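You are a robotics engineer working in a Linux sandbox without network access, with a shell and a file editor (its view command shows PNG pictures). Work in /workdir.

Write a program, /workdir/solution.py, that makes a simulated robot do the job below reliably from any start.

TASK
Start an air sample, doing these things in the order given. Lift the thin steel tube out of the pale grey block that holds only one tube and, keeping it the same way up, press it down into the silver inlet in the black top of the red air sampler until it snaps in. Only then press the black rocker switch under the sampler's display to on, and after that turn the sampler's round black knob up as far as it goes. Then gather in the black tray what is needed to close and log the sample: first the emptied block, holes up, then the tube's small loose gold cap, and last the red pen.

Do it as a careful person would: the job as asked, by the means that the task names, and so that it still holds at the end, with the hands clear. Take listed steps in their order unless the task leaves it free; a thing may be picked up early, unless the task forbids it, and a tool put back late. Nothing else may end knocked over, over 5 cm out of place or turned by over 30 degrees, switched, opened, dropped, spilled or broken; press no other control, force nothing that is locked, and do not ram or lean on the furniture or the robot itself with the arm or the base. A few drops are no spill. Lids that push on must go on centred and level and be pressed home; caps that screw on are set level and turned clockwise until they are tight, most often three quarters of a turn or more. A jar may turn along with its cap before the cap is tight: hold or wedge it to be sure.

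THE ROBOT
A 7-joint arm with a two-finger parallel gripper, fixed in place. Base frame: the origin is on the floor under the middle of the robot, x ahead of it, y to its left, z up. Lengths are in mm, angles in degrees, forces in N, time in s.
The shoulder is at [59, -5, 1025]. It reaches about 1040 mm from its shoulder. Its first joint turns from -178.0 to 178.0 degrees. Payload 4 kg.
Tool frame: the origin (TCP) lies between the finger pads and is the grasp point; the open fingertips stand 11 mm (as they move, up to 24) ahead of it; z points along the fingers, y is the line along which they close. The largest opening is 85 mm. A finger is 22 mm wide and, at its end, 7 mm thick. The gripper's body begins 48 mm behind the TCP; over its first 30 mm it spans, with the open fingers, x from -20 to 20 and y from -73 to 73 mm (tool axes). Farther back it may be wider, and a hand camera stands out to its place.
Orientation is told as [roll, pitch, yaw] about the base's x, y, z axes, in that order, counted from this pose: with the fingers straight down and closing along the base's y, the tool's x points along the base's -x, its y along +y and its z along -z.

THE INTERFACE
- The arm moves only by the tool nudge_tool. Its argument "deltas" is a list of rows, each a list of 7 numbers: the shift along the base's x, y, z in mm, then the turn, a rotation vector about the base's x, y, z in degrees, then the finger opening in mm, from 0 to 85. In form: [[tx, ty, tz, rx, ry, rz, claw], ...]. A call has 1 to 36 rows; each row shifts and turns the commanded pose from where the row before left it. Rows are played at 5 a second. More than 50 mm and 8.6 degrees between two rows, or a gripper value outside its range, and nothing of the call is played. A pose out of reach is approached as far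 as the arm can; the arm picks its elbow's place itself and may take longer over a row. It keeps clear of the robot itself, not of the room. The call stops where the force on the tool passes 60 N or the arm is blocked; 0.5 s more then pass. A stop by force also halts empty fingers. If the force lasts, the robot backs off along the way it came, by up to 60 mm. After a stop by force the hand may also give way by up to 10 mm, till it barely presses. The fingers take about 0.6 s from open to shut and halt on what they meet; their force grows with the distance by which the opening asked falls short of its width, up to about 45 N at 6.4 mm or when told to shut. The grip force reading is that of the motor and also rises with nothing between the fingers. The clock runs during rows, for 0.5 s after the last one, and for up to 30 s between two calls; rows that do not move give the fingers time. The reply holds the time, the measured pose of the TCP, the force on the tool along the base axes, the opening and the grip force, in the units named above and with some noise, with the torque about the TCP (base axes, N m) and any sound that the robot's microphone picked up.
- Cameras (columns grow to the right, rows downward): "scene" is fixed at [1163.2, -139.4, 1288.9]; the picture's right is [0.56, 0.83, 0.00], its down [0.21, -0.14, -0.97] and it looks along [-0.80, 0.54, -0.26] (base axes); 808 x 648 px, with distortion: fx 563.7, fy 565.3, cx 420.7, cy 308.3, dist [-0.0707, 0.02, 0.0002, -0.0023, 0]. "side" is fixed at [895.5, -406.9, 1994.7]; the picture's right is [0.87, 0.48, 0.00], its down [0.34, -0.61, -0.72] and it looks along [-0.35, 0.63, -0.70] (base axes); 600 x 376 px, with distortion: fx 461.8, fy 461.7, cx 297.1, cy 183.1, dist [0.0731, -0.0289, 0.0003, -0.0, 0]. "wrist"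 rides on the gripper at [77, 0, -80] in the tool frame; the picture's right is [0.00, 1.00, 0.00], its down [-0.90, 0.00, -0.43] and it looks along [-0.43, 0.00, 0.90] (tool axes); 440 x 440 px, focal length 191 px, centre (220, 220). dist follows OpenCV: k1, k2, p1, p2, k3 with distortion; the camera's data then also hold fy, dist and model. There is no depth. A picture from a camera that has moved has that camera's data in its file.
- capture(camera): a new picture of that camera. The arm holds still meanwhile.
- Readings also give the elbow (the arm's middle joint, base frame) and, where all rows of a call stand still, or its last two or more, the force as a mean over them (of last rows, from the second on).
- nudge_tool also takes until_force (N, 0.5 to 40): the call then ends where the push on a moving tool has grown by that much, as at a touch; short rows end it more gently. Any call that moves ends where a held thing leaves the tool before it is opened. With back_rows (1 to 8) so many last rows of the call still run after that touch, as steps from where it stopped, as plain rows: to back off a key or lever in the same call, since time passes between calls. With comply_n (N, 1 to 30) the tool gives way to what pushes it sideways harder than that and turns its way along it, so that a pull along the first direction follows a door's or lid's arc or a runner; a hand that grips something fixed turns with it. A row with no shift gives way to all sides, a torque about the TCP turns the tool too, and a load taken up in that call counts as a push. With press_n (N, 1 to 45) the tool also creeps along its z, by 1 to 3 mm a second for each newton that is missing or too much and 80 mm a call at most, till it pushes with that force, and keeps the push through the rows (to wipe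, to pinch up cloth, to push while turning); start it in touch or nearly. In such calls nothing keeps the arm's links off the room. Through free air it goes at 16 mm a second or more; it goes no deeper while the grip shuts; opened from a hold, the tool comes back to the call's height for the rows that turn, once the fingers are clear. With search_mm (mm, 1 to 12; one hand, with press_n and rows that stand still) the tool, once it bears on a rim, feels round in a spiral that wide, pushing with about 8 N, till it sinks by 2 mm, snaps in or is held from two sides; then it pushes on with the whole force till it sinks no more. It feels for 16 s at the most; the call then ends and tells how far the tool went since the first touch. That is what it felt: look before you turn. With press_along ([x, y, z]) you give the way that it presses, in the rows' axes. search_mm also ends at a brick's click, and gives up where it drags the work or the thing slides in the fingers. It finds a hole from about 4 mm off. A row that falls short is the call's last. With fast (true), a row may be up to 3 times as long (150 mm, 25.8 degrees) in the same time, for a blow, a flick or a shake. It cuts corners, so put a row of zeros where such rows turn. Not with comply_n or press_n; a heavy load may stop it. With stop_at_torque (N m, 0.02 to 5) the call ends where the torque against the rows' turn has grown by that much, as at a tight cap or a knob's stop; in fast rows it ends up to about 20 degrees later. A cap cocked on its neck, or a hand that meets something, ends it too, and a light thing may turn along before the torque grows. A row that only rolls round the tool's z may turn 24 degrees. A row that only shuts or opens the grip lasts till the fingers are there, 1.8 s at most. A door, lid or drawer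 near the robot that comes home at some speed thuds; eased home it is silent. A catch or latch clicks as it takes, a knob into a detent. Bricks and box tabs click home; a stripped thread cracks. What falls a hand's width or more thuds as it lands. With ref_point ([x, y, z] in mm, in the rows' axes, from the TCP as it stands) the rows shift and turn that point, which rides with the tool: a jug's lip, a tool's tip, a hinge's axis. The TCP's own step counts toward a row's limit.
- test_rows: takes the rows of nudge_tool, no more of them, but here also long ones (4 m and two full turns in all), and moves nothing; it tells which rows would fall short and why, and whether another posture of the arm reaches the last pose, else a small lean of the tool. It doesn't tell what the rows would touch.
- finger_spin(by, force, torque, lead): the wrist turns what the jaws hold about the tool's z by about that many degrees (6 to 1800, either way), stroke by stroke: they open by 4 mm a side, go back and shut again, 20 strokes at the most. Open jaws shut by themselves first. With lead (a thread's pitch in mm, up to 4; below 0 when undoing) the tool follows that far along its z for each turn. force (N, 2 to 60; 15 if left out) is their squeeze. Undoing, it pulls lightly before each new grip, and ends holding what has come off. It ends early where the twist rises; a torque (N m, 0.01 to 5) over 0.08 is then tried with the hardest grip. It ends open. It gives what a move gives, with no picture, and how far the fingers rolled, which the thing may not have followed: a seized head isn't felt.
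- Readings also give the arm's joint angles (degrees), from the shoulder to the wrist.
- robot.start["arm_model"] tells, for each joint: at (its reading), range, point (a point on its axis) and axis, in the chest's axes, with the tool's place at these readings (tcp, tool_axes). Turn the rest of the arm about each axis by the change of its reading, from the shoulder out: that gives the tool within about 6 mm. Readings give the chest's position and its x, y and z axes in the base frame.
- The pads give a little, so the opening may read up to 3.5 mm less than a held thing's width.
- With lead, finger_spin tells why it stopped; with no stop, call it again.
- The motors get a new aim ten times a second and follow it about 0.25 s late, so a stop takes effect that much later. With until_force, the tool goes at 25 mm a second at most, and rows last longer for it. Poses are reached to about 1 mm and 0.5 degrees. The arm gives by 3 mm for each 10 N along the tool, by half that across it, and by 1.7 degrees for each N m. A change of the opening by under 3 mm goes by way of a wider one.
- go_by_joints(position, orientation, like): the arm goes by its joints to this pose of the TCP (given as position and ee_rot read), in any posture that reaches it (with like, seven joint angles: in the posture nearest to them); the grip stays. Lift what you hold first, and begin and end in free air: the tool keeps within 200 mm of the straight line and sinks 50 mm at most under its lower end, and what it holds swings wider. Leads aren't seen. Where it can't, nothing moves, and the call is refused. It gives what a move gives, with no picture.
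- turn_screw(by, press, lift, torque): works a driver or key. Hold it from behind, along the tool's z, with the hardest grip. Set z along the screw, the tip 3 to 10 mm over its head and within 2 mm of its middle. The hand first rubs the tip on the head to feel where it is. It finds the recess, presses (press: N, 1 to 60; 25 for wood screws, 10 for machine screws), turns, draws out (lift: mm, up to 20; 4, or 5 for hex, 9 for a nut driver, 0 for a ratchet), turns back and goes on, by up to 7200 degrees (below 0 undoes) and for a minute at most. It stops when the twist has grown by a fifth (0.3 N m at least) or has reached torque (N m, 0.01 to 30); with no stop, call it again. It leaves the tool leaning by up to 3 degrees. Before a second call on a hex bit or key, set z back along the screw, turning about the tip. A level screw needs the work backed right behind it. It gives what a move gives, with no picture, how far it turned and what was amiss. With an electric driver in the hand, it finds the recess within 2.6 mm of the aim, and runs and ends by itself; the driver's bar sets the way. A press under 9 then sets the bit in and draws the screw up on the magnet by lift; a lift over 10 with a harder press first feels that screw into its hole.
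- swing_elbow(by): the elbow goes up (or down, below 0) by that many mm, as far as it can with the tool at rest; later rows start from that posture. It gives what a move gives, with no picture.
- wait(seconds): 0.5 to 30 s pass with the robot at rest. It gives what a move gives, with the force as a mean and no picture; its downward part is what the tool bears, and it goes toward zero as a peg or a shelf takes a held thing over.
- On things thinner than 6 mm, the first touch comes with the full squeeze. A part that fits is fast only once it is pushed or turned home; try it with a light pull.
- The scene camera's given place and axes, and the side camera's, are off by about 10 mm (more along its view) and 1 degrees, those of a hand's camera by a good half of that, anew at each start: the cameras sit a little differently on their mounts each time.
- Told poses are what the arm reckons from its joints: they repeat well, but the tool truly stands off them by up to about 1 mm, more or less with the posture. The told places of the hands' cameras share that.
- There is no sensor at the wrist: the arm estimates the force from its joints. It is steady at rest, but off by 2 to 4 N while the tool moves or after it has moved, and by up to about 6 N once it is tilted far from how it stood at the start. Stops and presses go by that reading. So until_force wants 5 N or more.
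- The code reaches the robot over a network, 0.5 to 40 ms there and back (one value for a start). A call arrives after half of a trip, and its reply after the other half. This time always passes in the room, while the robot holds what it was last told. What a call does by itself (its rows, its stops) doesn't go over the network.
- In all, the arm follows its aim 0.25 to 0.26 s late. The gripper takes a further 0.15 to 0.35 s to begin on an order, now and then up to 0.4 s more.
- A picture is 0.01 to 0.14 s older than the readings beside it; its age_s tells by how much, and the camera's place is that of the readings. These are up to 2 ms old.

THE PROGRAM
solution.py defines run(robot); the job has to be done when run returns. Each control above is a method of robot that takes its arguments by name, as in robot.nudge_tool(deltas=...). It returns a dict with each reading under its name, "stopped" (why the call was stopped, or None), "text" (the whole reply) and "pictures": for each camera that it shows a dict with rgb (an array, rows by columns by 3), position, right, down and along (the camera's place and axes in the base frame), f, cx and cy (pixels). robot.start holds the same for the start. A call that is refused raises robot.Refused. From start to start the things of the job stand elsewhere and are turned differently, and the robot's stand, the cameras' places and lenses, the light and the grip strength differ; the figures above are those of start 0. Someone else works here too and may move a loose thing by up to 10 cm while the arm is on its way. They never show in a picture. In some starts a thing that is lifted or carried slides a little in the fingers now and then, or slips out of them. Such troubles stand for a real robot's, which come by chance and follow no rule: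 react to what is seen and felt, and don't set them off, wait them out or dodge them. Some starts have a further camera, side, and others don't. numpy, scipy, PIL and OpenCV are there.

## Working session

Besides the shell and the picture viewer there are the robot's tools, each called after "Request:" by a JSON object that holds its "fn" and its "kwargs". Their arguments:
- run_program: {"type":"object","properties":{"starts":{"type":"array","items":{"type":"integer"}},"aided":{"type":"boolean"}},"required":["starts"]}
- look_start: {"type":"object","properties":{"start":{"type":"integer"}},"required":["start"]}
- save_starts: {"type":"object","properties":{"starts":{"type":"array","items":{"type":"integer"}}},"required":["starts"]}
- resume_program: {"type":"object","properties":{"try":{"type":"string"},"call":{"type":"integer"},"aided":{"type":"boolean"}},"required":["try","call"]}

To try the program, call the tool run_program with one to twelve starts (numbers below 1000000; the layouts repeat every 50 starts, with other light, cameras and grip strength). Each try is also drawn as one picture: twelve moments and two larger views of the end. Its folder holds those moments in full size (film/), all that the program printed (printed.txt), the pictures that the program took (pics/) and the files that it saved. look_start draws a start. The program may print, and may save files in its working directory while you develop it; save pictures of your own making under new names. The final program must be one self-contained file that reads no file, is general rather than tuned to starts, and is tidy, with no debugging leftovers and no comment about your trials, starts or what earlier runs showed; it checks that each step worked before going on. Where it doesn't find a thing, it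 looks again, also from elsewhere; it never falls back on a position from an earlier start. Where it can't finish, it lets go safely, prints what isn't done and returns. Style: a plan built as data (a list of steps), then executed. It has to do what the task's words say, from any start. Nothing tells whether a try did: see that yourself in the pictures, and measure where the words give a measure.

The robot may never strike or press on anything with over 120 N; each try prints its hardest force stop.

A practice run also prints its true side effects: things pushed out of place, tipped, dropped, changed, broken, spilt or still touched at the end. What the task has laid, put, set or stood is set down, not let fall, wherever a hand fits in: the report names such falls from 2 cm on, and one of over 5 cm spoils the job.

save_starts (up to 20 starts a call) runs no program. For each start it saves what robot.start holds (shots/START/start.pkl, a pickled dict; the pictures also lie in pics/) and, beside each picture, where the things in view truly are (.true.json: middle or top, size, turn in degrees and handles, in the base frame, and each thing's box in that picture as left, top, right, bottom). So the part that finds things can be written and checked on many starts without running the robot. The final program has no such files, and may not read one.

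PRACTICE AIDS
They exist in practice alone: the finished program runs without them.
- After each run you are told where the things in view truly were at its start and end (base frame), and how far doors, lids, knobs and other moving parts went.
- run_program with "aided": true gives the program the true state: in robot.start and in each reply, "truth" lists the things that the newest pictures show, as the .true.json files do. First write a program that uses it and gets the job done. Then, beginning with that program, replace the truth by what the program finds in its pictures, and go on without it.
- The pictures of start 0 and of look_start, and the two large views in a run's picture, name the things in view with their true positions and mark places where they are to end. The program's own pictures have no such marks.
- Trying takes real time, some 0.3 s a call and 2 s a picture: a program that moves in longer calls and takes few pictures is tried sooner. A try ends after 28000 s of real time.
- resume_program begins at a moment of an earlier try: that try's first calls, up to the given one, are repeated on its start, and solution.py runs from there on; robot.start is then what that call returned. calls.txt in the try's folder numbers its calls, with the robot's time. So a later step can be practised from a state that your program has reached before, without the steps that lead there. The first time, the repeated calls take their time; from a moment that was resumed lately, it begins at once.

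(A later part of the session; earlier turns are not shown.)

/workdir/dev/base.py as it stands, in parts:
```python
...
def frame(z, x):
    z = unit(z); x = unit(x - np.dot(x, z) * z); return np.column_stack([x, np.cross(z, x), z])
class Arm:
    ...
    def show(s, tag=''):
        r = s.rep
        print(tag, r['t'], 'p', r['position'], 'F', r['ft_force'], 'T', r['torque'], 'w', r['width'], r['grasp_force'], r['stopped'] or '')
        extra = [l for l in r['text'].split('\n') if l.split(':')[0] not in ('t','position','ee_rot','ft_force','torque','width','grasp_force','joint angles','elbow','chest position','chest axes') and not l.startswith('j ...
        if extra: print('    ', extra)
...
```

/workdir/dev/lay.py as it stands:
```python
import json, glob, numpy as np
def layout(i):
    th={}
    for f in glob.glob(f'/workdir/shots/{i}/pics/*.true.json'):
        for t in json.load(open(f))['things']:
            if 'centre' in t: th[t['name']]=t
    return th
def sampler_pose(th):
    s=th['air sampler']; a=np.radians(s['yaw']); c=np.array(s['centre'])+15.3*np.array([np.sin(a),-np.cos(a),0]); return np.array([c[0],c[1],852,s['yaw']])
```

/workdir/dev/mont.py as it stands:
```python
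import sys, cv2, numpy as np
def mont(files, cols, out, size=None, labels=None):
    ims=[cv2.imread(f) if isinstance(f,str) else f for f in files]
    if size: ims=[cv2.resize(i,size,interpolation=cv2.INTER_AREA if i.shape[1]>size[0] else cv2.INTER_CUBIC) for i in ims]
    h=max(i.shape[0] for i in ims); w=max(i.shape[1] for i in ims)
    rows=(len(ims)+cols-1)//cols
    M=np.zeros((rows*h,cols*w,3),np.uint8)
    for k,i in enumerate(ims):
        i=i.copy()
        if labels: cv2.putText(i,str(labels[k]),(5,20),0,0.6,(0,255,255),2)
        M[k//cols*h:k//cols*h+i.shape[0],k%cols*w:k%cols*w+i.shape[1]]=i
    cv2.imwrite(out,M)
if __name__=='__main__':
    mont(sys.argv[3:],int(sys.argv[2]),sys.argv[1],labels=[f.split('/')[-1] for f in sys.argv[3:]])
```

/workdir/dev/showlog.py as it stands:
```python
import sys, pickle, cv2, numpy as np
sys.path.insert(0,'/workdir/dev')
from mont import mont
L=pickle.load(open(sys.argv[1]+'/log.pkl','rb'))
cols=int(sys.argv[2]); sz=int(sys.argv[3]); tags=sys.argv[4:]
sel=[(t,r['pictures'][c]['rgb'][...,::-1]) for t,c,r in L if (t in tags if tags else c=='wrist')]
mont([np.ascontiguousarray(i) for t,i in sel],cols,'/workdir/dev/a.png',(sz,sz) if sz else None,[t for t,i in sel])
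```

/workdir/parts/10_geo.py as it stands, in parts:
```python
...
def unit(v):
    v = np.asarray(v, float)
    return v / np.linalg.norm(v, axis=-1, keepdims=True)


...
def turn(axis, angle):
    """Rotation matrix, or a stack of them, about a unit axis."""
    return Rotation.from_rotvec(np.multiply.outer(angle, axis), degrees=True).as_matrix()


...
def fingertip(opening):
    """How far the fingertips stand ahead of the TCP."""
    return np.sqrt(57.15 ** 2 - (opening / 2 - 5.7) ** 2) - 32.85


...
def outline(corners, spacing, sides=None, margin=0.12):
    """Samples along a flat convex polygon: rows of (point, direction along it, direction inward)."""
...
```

View /workdir/dev/b.png

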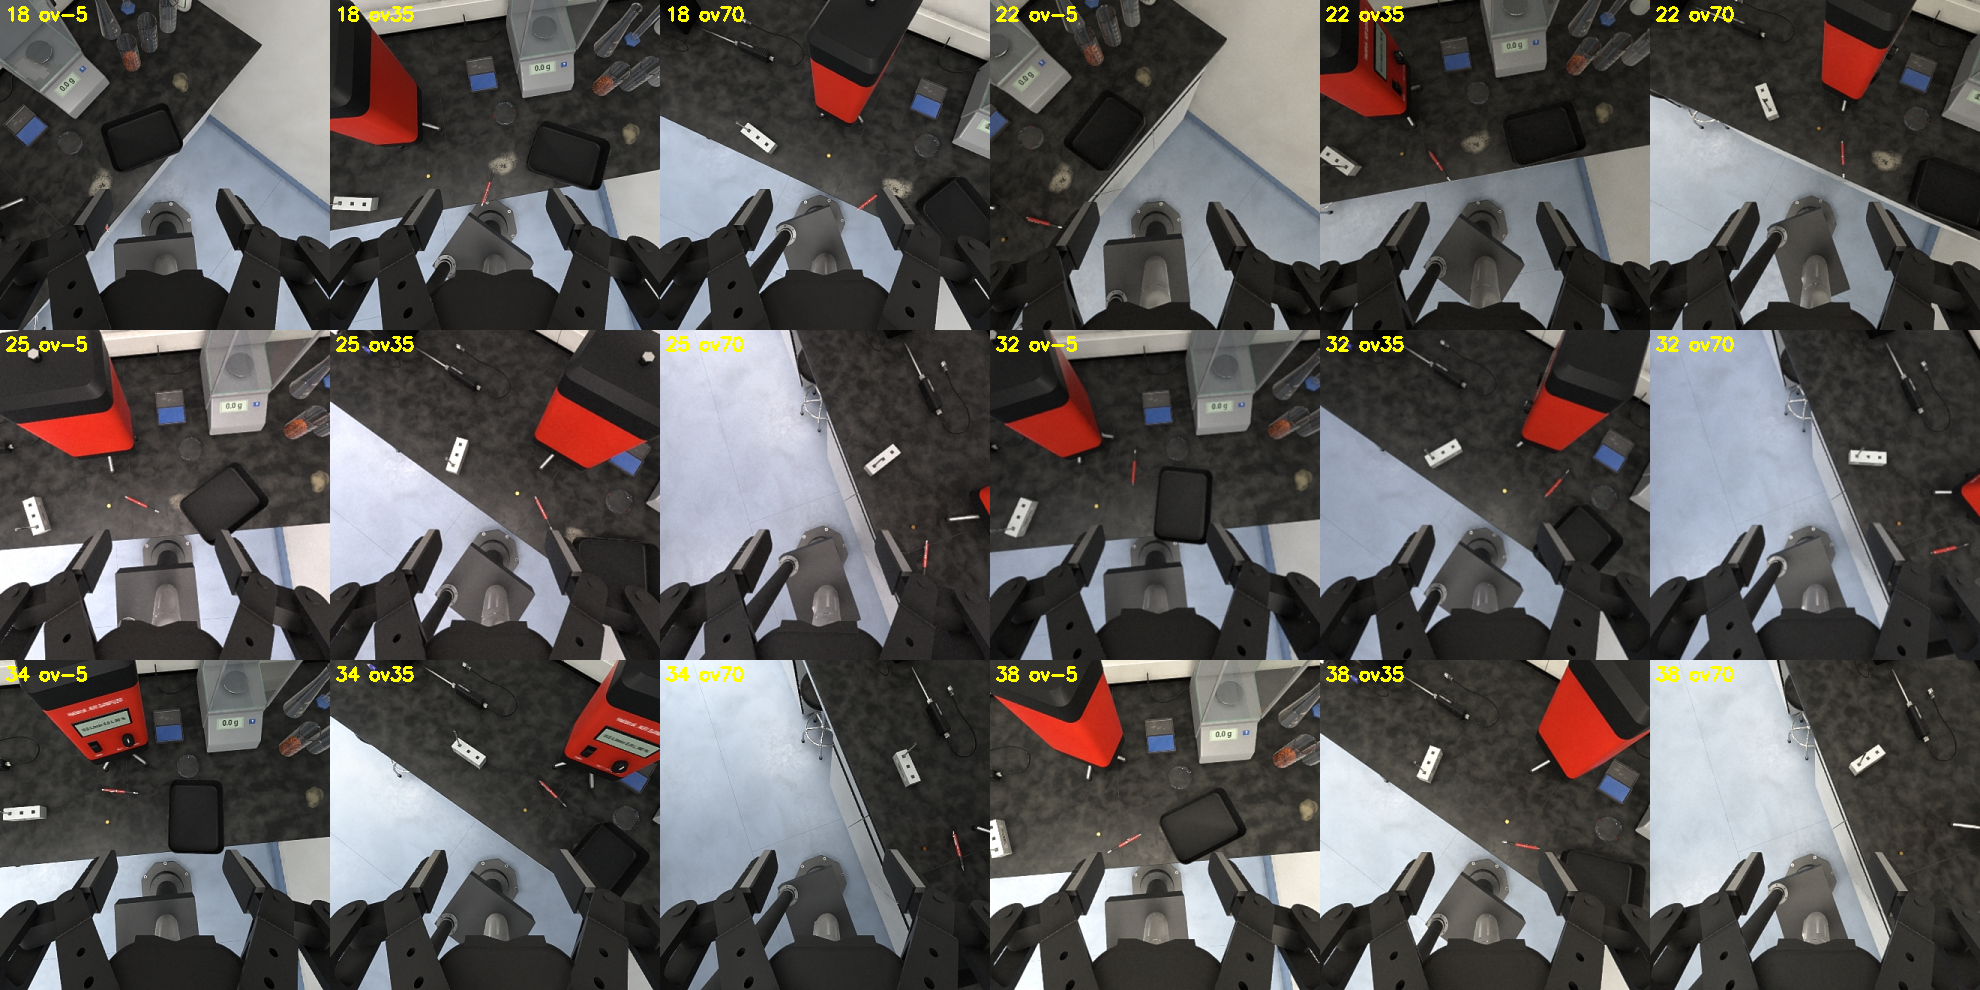

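View /workdir/dev/a.png

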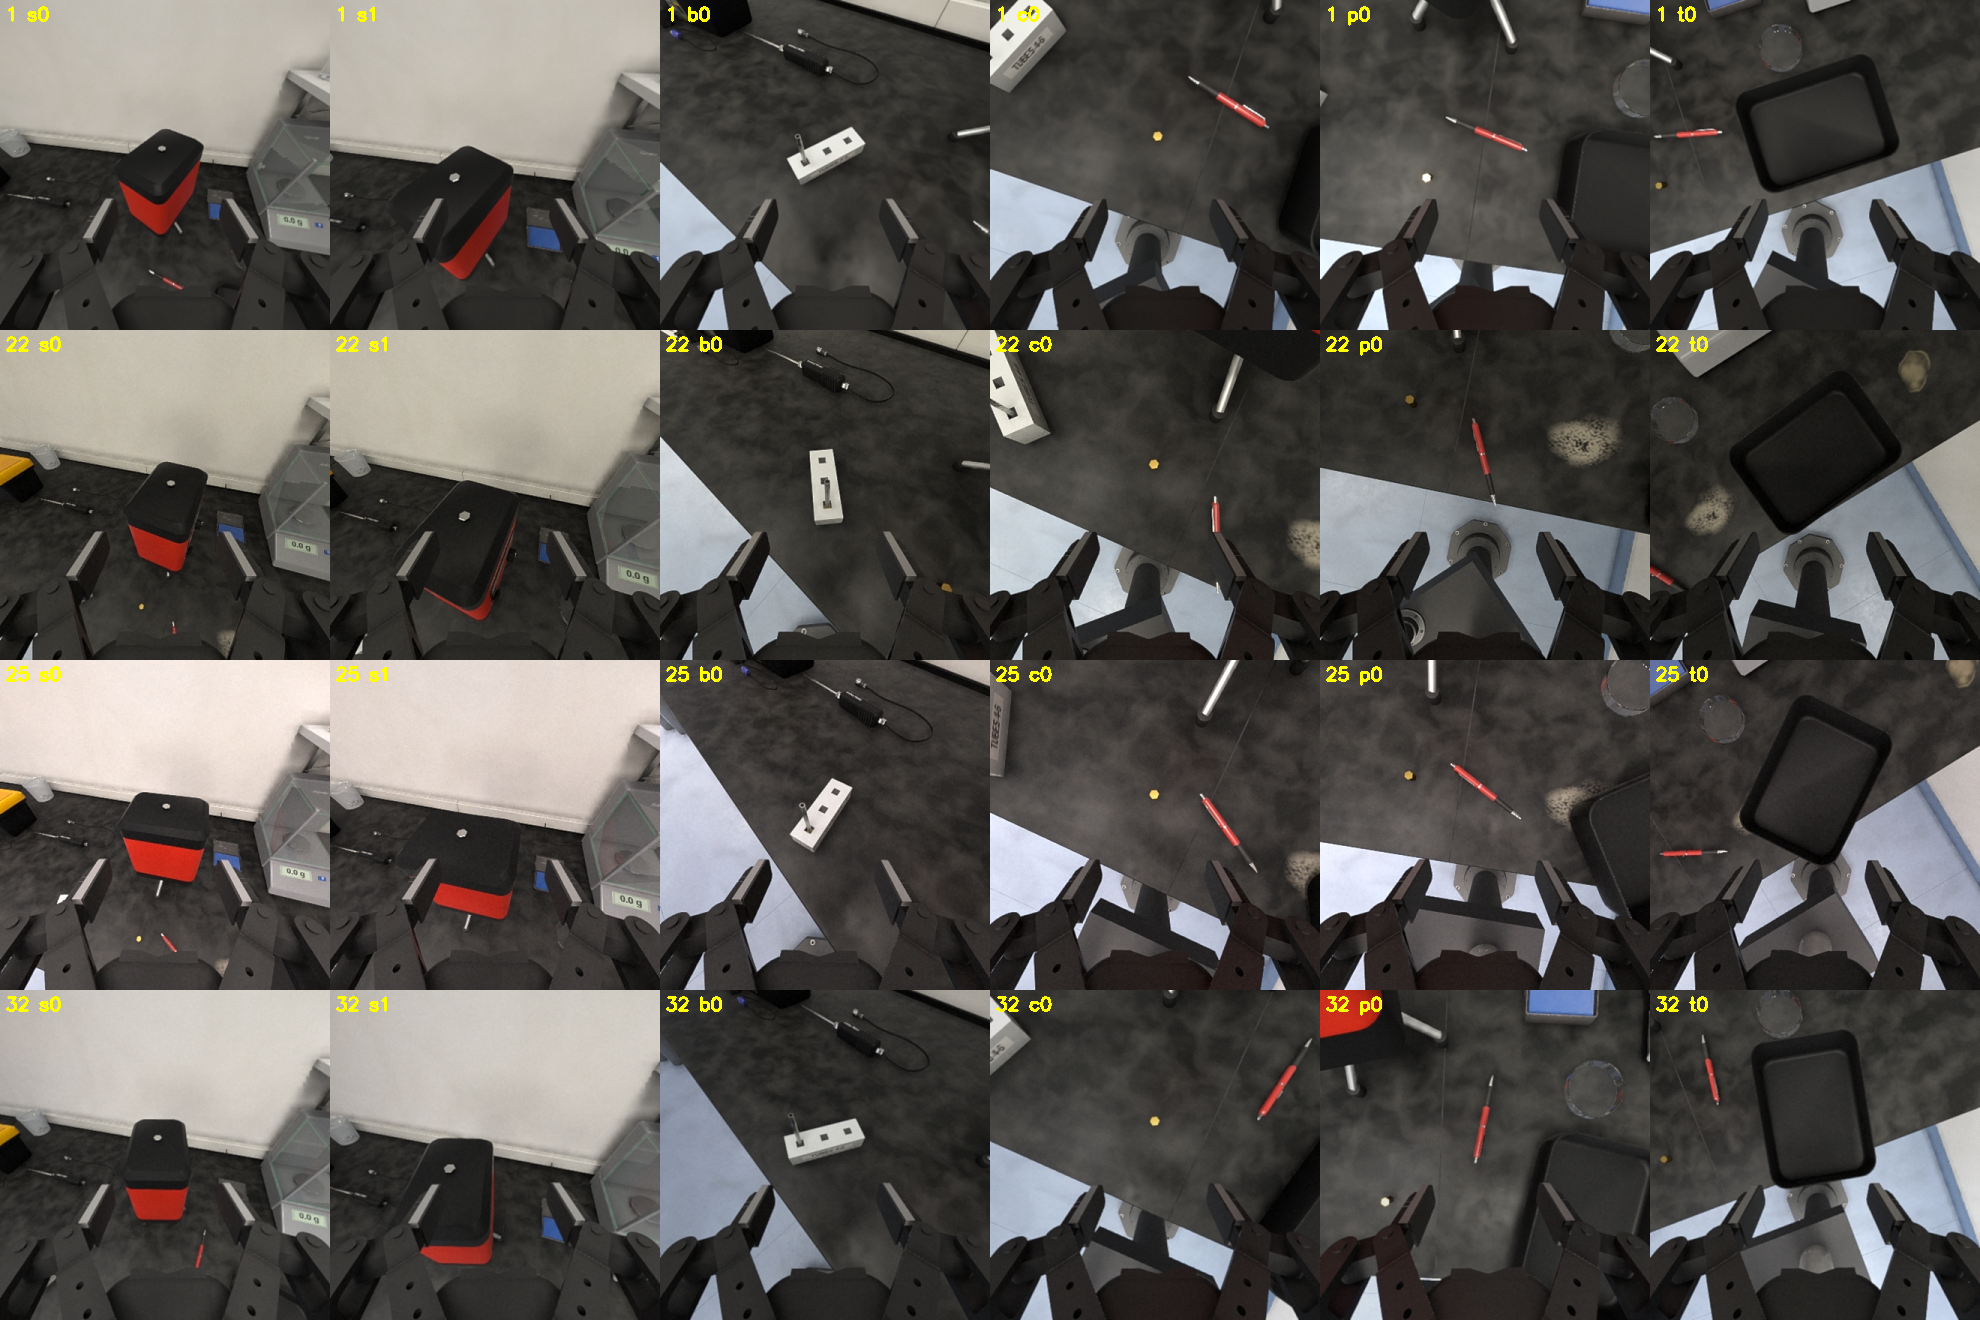

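```bash
cd /workdir && cat dev/e3.py && python dev/showlog.py runs/006_start25 3 600 && python - <<'E'
import sys; sys.path.insert(0,'dev')
from lay import *
print(sampler_pose(layout(25)), layout(25)['air sampler'])
E
```

```text
def run(robot):
    a = Arm(robot); T = truth(robot.start)
    S = np.array(T['air sampler']['centre'])
    n = -unit(T['flow knob']['axis']); ex = np.cross(Z, n)
    C = S + n * 15.3; C[2] = 852
    p, R = polar(0, 350, 1230), aim(0, 30)
    a.joints(p, R, ik(p, R)); a.snap('h')
    az = np.degrees(np.arctan2(n[1], n[0]))
    foot = C - n * 90
    for k, (da, tilt, dist) in enumerate(((0, 40, 110), (-40, 45, 90), (40, 45, 90), (0, 55, 70))):
        R = aim(az + da, tilt)
        a.move(foot + Z * 15 - R[:, 2] * dist, R); a.move(a.p, a.R); a.show('look'); print(a.q); a.snap('l%d' % k)
    a.snap('s', 'scene')
    R = aim(az, 0)
    a.move(C - n * 200 + Z * 120, aim(az, 30))
    for w in (0, 85):
        a.move(C - n * 220 + ex * 120 + Z * 45, R, grip=w); a.hand(w, 3)
        a.take(robot.nudge_tool(deltas=[[0, 0, -2, 0, 0, 0, w]] * 22, until_force=6)); a.show('touch')
        a.take(robot.wait(seconds=1)); a.show('wait')
        a.move(a.p + Z * 30); a.show('up')
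    print(robot.test_rows(deltas=[[100, 0, 0, 0, 0, 0, 85], [900, 0, 0, 0, 0, 0, 85]]))
    print(robot.test_rows(deltas=[[0, 0, 100, 0, 0, 0, 85]]))
[671.27903188 150.80074013 852.          93.        ] {'name': 'air sampler', 'centre': [656.0, 150.0, 1025.0], 'size': [198.0, 169.0, 346.0], 'yaw': 93.0, 'tilt': 0, 'foot_top_z': [852.0, 1198.0], 'box': [255, 265, 350, 460]}
```

View /workdir/dev/a.png

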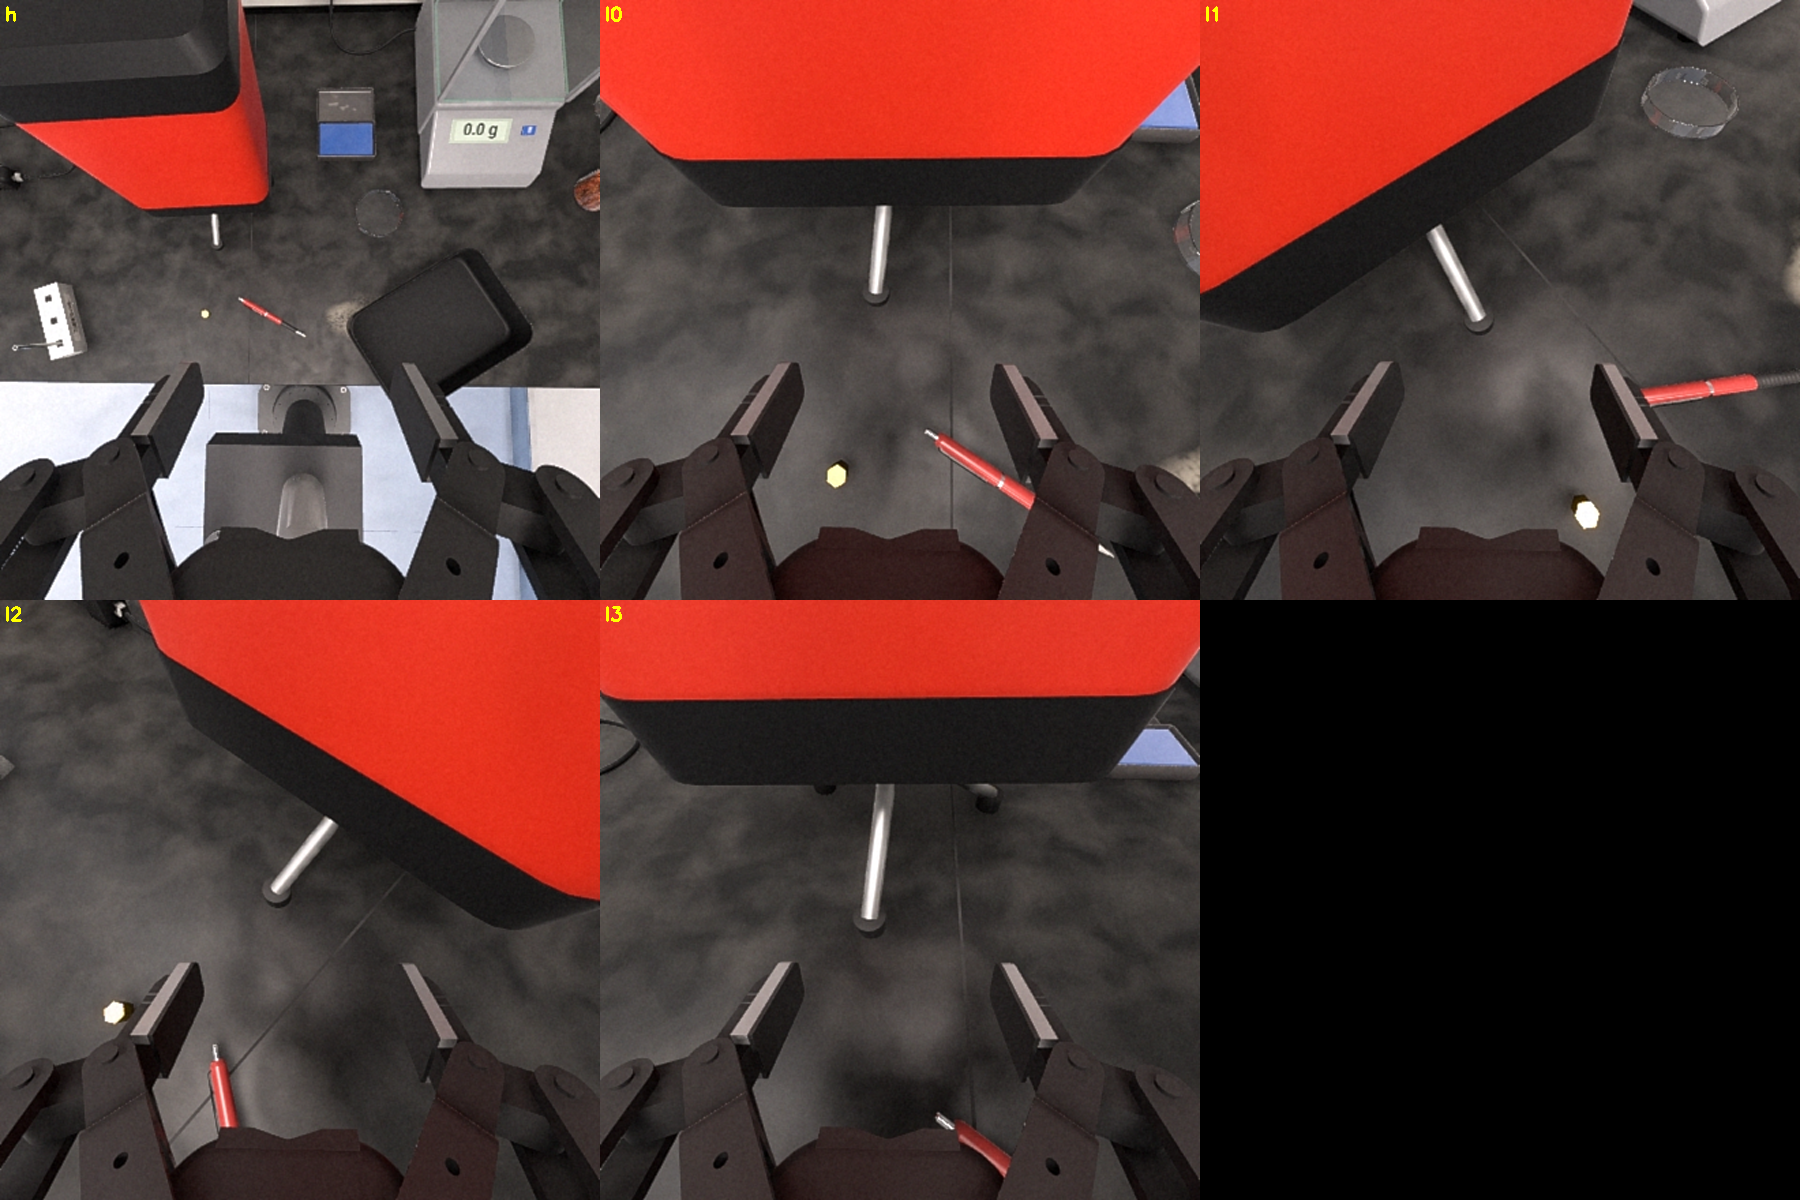

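```bash
cd /workdir && cat > parts/00_head.py <<'E'
"""Start an air sample, then gather the block, the cap and the pen in the tray.

Lengths are in mm, angles in degrees, forces in N. A pose of a thing is (x, y, z, yaw) in the base frame.
Everything is found with the wrist camera, whose mount is calibrated at the beginning of the job.
"""
import itertools

import cv2
import numpy as np
from scipy.ndimage import map_coordinates
from scipy.optimize import least_squares
from scipy.spatial.transform import Rotation


E
cat > parts/20_cam.py <<'E'
# ---------------------------------------------------------------- the hand and its camera

CAMERA_AT = np.array([77.0, 0.0, -80.0])
CAMERA_AXES = turn(Y, -25.5) @ turn(Z, 90)


def finger_boxes(opening):
    """Boxes (low corner, high corner), in the tool frame, that hold the two fingers and their links."""
    tip, inner = fingertip(opening), opening / 2
    left = np.array([[[-11, inner, tip - 38], [11, inner + 7.5, tip]],
                     [[-14, inner, tip - 55], [14, inner + 14, tip - 22]],
                     [[-20, max(inner - 14, 0), -105], [20, min(73, inner + 45), tip - 48]]])
    return np.vstack([left, left * [1, -1, 1]])


def corners_of(box):
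    return np.array(list(itertools.product(*np.transpose(box))), float)


def sample(image, pixels):
    return map_coordinates(image, [pixels[..., 1] - 0.5, pixels[..., 0] - 0.5], order=1, mode="nearest")


class View:
    """A picture of the wrist camera, with the camera's place corrected by the mount's error."""

    def __init__(self, picture, opening, mount):
        self.colour = cv2.GaussianBlur(picture["rgb"].astype(np.float32), (0, 0), 0.7)
        self.grey = self.colour.mean(2)
        self.shade = np.log(self.grey + 6)
        self.focal, self.centre = picture["f"], np.array([picture["cx"], picture["cy"]])
        told = np.column_stack([picture["right"], picture["down"], picture["along"]])
        self.told_eye, self.told_axes = np.array(picture["position"], float), Rotation.from_matrix(told).as_matrix()
        self.tool_axes = self.told_axes @ CAMERA_AXES.T
        self.tcp = self.told_eye - self.tool_axes @ CAMERA_AT
        self.opening = opening
        self.remount(mount)
        self.free = self.uncovered()

    def remount(self, mount):
        self.eye = self.told_eye + self.told_axes @ mount[:3]
        self.axes = self.told_axes @ Rotation.from_rotvec(mount[3:6], degrees=True).as_matrix()

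    def from_tool(self, points):
        return points @ self.tool_axes.T + self.tcp

    def project(self, points):
        seen = (points - self.eye) @ self.axes
        return seen[..., :2] / np.maximum(seen[..., 2:], 1.0) * self.focal + self.centre

    def rays(self, pixels):
        plane = (np.asarray(pixels, float) - self.centre) / self.focal
        return unit(np.concatenate([plane, np.ones_like(plane[..., :1])], -1)) @ self.axes.T

    def on_level(self, pixels, z):
        rays = self.rays(pixels)
        return self.eye + rays * (z - self.eye[2]) / np.minimum(rays[..., 2:], -1e-3)

    def uncovered(self):
        """Mask of the pixels that the hand does not hide."""
        hidden = np.zeros(self.grey.shape, np.uint8)
        for box in [*finger_boxes(self.opening), [[-30, -45, -110], [24, 45, -50]]]:
            pixels = self.project(self.from_tool(corners_of(box)))
            cv2.fillConvexPoly(hidden, cv2.convexHull(np.clip(pixels, -5000, 5000).astype(np.int32)), 1)
        hidden[[0, -1]] = hidden[:, [0, -1]] = 1
        return cv2.dilate(hidden, np.ones((3, 3), np.uint8)) == 0

    def shows(self, pixels):
        return sample(self.free.astype(np.float32), pixels) > 0.99

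    def across(self, edges):
        """Pixels of edge samples, and the directions in the picture from their dark to their bright side."""
        pixels = self.project(edges[..., 0, :])
        along = self.project(edges[..., 0, :] + 0.2 * edges[..., 1, :]) - pixels
        normal = along[..., ::-1] * [1, -1] / (np.linalg.norm(along, axis=-1, keepdims=True) + 1e-9)
        bright = self.project(edges[..., 0, :] + 0.2 * edges[..., 2, :]) - pixels
        return pixels, normal * np.sign(np.sum(bright * normal, -1, keepdims=True))

    def trace(self, image, edges, reach):
        """The steepest rise of the image within reach pixels of each edge sample: place, direction, height."""
        pixels, normal = self.across(edges)
        offsets = np.arange(-reach - 1, reach + 1.01, 0.25)
        profile = sample(image, pixels[:, None] + offsets[:, None] * normal[:, None])
        rise = profile[:, 4:] - profile[:, :-4]
        best = np.argmax(rise[:, 2:-2], 1) + 2
        before, peak, after = np.take_along_axis(rise, best[:, None] + [-2, 0, 2], 1).T
        shift = offsets[2:-2][best] + 0.5 * np.clip(0.5 * (before - after) / np.minimum(before - 2 * peak + after, -1e-6), -1, 1)
        return pixels + shift[:, None] * normal, normal, peak


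def pad_edges(opening):
    """Edges of the pale strips on the sides of the finger pads, in the tool frame."""
    near, far, tip = opening / 2 + 1.42, opening / 2 + 6.61, fingertip(opening) - 3.08
    strip = np.array([[11, near, tip], [11, far, tip], [11, far, tip - 33.93], [11, near, tip - 33.93]])
    return np.vstack([outline(strip * [1, side, 1], 3, margin=0.25) for side in (-1, 1)])


def pads_seen(view):
    edges = pad_edges(view.opening) @ view.tool_axes.T
    edges[:, 0] += view.tcp
    return edges


def shared_features(views):
    """Pairs of views with the pixels of the features that both show."""
    sift = cv2.SIFT_create(1500, contrastThreshold=0.01, enable_precise_upscale=True)
    found = []
    for view in views:
        mask = cv2.erode(view.free.astype(np.uint8), np.ones((13, 13), np.uint8))
        points, looks = sift.detectAndCompute((255 * (view.grey / 255) ** 0.6).astype(np.uint8), mask)
        if len(points) > 20:
            found.append((view, np.array([point.pt for point in points]) + 0.5, looks))
    for (a, pixels_a, looks_a), (b, pixels_b, looks_b) in itertools.combinations(found, 2):
        pairs = [(best.queryIdx, best.trainIdx) for best, second in cv2.BFMatcher().knnMatch(looks_a, looks_b, k=2)
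                 if best.distance < 0.75 * second.distance]
        if len(pairs) >= 8 and np.linalg.norm(a.eye - b.eye) > 30:
            first, second = np.transpose(pairs)
            yield a, b, pixels_a[first], pixels_b[second]


def ray_gap(a, b, pixels_a, pixels_b):
    """By how many pixels the two rays to each shared feature miss each other."""
    base, rays_a, rays_b = unit(b.eye - a.eye), a.rays(pixels_a), b.rays(pixels_b)
    plane_a, plane_b = np.cross(base, rays_a), np.cross(base, rays_b)
    return a.focal * np.sum(plane_a * rays_b, 1) / np.sqrt(np.sum(plane_a ** 2 + plane_b ** 2, 1))


def calibrate(views):
    """The mount's error (shift and turn in camera axes), from the pads and from features seen twice."""
    def remount(mount):
        for view in views:
            view.remount(mount)

    steps = np.arange(-18.0, 18.1)
    shifts = np.array(list(itertools.product(steps, steps, steps)))
    remount(np.zeros(6))
    edges = pads_seen(views[0])
    normal = views[0].across(edges)[1]
    down, right = np.gradient(cv2.GaussianBlur(np.mean([view.shade for view in views], 0), (0, 0), 1.0))
    column, row = np.moveaxis(views[0].project(edges[:, 0] - (shifts @ views[0].told_axes.T)[:, None]).astype(int), -1, 0)
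    rise = right[row, column] * normal[:, 0] + down[row, column] * normal[:, 1]
    mount = np.r_[shifts[np.argmax(np.clip(rise, -0.05, 0.12).mean(1))], 0, 0, 0]
    features = list(shared_features(views))
    for reach, slack in ((2.5, 8), (1.5, 2), (1.5, 1)):
        remount(mount)
        pads = [(view, pads_seen(view), *view.trace(view.grey, pads_seen(view), reach)) for view in views]
        fits = [np.abs(ray_gap(*pair)) < slack for pair in features]

        def errors(guess):
            remount(guess)
            return np.concatenate(
                [np.sum((view.project(edges[:, 0]) - pixels) * normal, 1)[peak > 2] for view, edges, pixels, normal, peak in pads]
                + [ray_gap(*pair)[fit] for pair, fit in zip(features, fits)] + [guess[3:] * 0.3])

        mount = least_squares(errors, mount, loss="cauchy", f_scale=slack / 4).x
    remount(mount)
    return mount


E
cat > dev/lib.py <<'E'
import glob, pickle, sys, time
for f in sorted(glob.glob('/workdir/parts/[0-9]*.py')): exec(compile(open(f).read(),f,'exec'))
sys.path.insert(0,'/workdir/dev')
from mont import mont
import lay
np.set_printoptions(precision=2,suppress=True,linewidth=170)
def load(run): return pickle.load(open('/workdir/runs/'+run+'/log.pkl','rb'))
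def views_of(run,mount=np.zeros(6)):
    return {t:View(r['pictures'][c],r['arm']['width'],mount) for t,c,r in load(run) if c=='wrist'}
def tri(obs):
    A=np.zeros((3,3)); b=np.zeros(3)
    for v,uv in obs:
        d=v.rays(np.array(uv,float)); Q=np.eye(3)-np.outer(d,d); A+=Q; b+=Q@v.eye
    P=np.linalg.solve(A,b); return P,[np.round(v.project(P)-uv,1) for v,uv in obs]
def bgr(v,g=0.75,s=1): 
    im=np.ascontiguousarray((255*(v.colour[...,::-1]/255)**g).astype(np.uint8))
    return im if s==1 else cv2.resize(im,None,fx=s,fy=s,interpolation=cv2.INTER_CUBIC)
def dots(im,uv,c=(0,255,0),s=1,r=1):
    for p in np.reshape(uv,(-1,2)):
        if np.abs(p).max()<5000: cv2.circle(im,(int((p[0]*s-.5)*8),int((p[1]*s-.5)*8)),int(r*8),c,-1,cv2.LINE_AA,3)
S7=[1,3,4,8,10,12,18,22,25,32,34,38]
E
cat > dev/t8.py <<'E'
exec(open('dev/lib.py').read())
M={}; ims=[]
for s in S7:
    V=views_of(f'007_start{s}'); t=time.time()
    ov=[V[k] for k in ('ov-5','ov35','ov70')]
    m=calibrate(ov); t=time.time()-t
    zs=np.concatenate([[tri([(a,p),(b,q)])[0][2] for p,q in zip(pa,pb)] for a,b,pa,pb in shared_features(ov)]); zs=zs[np.abs(zs-852)<12]
    m2=calibrate(list(V.values()))
    zs2=np.concatenate([[tri([(a,p),(b,q)])[0][2] for p,q in zip(pa,pb)] for a,b,pa,pb in shared_features(list(V.values()))]); zs2=zs2[np.abs(zs2-852)<12]
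    print(s,m,m2-m,round(t,1),len(zs),np.median(zs).round(1),len(zs2),np.median(zs2).round(1)); M[s]=(m,m2)
    v=V['c0']; v.free=v.uncovered(); im=bgr(v); im[~v.free]=im[~v.free]*[1,1,0.3]+[40,0,0]; ims.append(im)
pickle.dump(M,open('dev/m7.pkl','wb')); mont(ims[:8],4,'dev/a.png')
E
python dev/t8.py
```

```text
1 [-3.16 -5.2  -0.67  0.32 -0.06 -0.07] [ 0.06  1.53 -2.7   0.18 -0.06 -0.05] 0.4 252 848.1 980 851.4
3 [ 2.92 -0.91  0.87  0.23  0.22  0.4 ] [-0.04  0.05 -0.02  0.03  0.03  0.02] 0.3 241 851.9 933 852.2
4 [ 1.81  4.15 -2.03 -0.02  0.01  0.  ] [-0.02 -0.09  0.01 -0.06 -0.01 -0.03] 0.3 97 851.4 468 852.1
8 [ 4.71  4.37 -1.47 -0.4  -0.71  0.01] [-0.01 -0.19  0.01 -0.13  0.   -0.01] 0.4 204 851.9 720 852.1
10 [  5.74  -3.8  -10.69  -0.3    0.34   0.63] [-0.02  0.09  0.05  0.08  0.01  0.01] 0.4 265 853.4 1005 852.0
12 [ 0.56 -1.56 -0.34 -0.18  0.04 -0.37] [-0.03 -0.17  0.01 -0.13 -0.02 -0.07] 0.3 202 852.5 827 852.5
18 [ 0.36  4.49 -0.91  0.28  0.09  0.21] [-0.04 -0.   -0.01  0.    0.02 -0.01] 0.3 306 852.3 982 852.1
22 [ 2.75 -5.37  3.17 -0.14 -0.4   0.16] [-0.08 -0.   -0.02 -0.    0.   -0.07] 0.4 171 852.5 700 852.2
25 [ 3.48 -5.18 -0.86 -0.37 -1.04 -0.17] [ 0.08 -0.1   0.01 -0.07 -0.06 -0.05] 0.5 215 854.8 846 854.0
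32 [-1.12 -1.07 -2.35 -0.32  0.38  0.79] [-0.05  0.09  0.    0.06  0.02 -0.  ] 0.4 238 852.9 787 852.3
34 [-3.44  3.25  1.09 -0.16 -0.31  0.19] [-0.    0.09  0.01  0.07 -0.   -0.  ] 0.3 311 853.0 894 852.4
38 [ 0.29  0.04  0.16 -0.75 -0.62  0.13] [ 0.07  0.16 -0.02  0.11 -0.05 -0.04] 0.3 397 851.5 1175 850.9
```

View /workdir/dev/a.png

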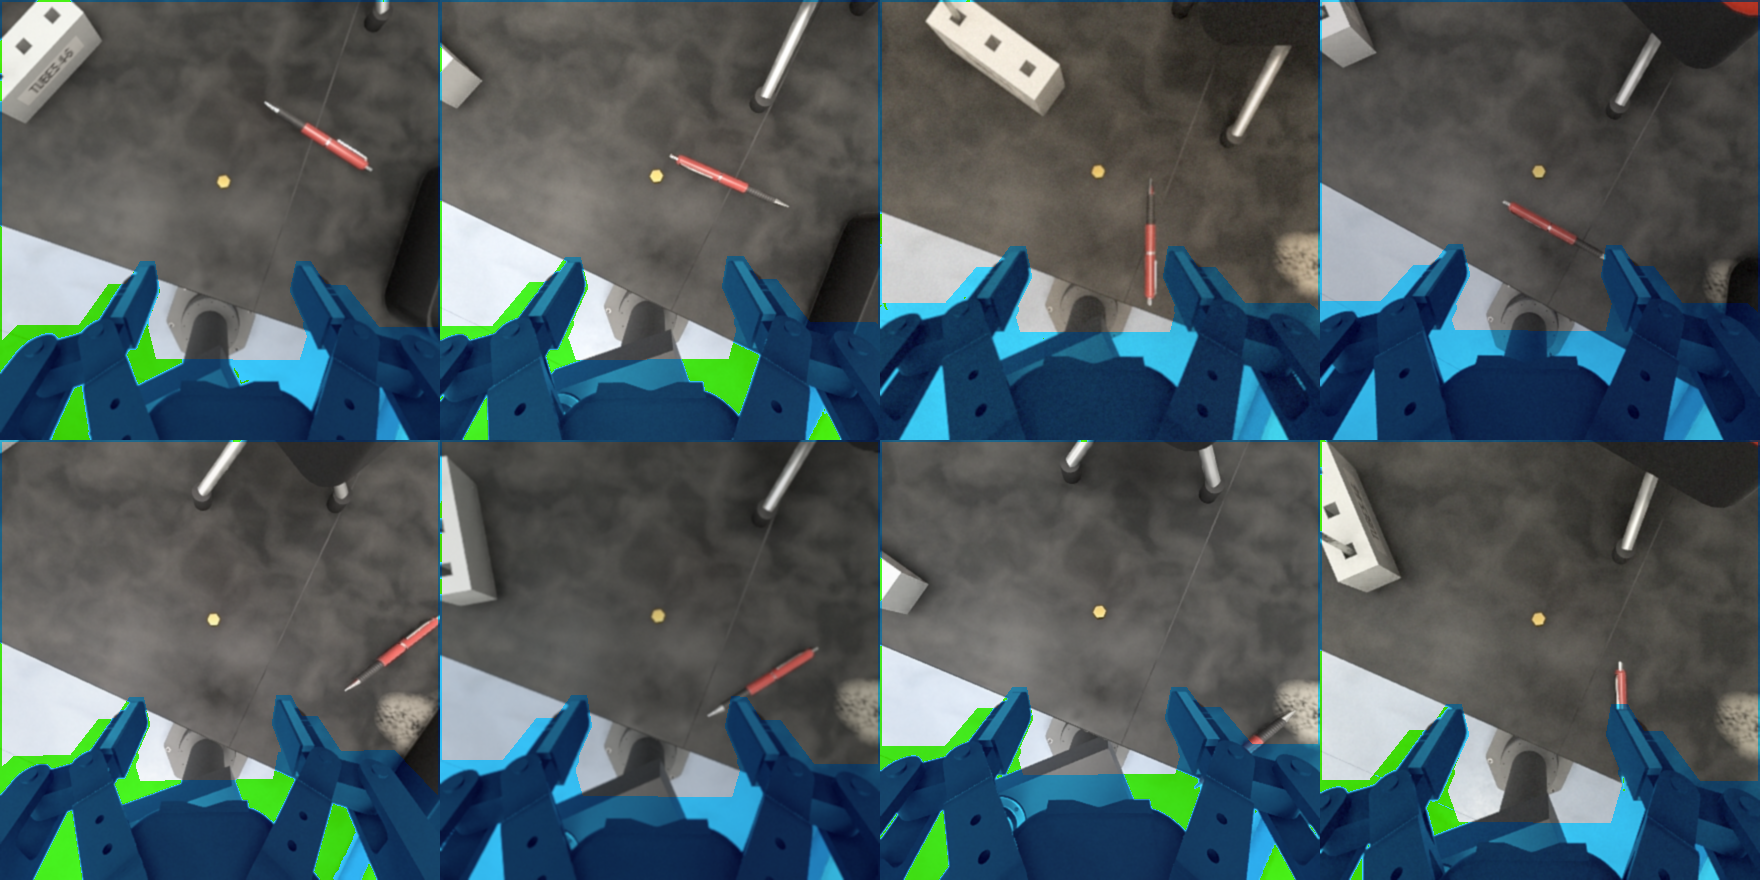

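```bash
cd /workdir && cat > dev/t9.py <<'E'
exec(open('dev/lib.py').read())
M=pickle.load(open('dev/m7.pkl','rb')); ims=[]
for s,k,mi in ((1,'ov-5',0),(1,'ov70',0),(1,'ov70',1),(1,'s0',1),(25,'ov35',1),(25,'b0',1)):
    v=views_of(f'007_start{s}',M[s][mi])[k]; E=pads_seen(v); px,n,pk=v.trace(v.grey,E,1.5)
    im=bgr(v,0.6,5); dots(im,v.project(E[:,0]),s=5,r=1.2); dots(im,px[pk>2],(0,0,255),s=5,r=1.2)
    ims.append(np.ascontiguousarray(np.hstack([im[1280:1720,480:900],im[1280:1720,1380:1800]])))
mont(ims,2,'dev/a.png')
E
python dev/t9.py
```

```text
(no output)
```

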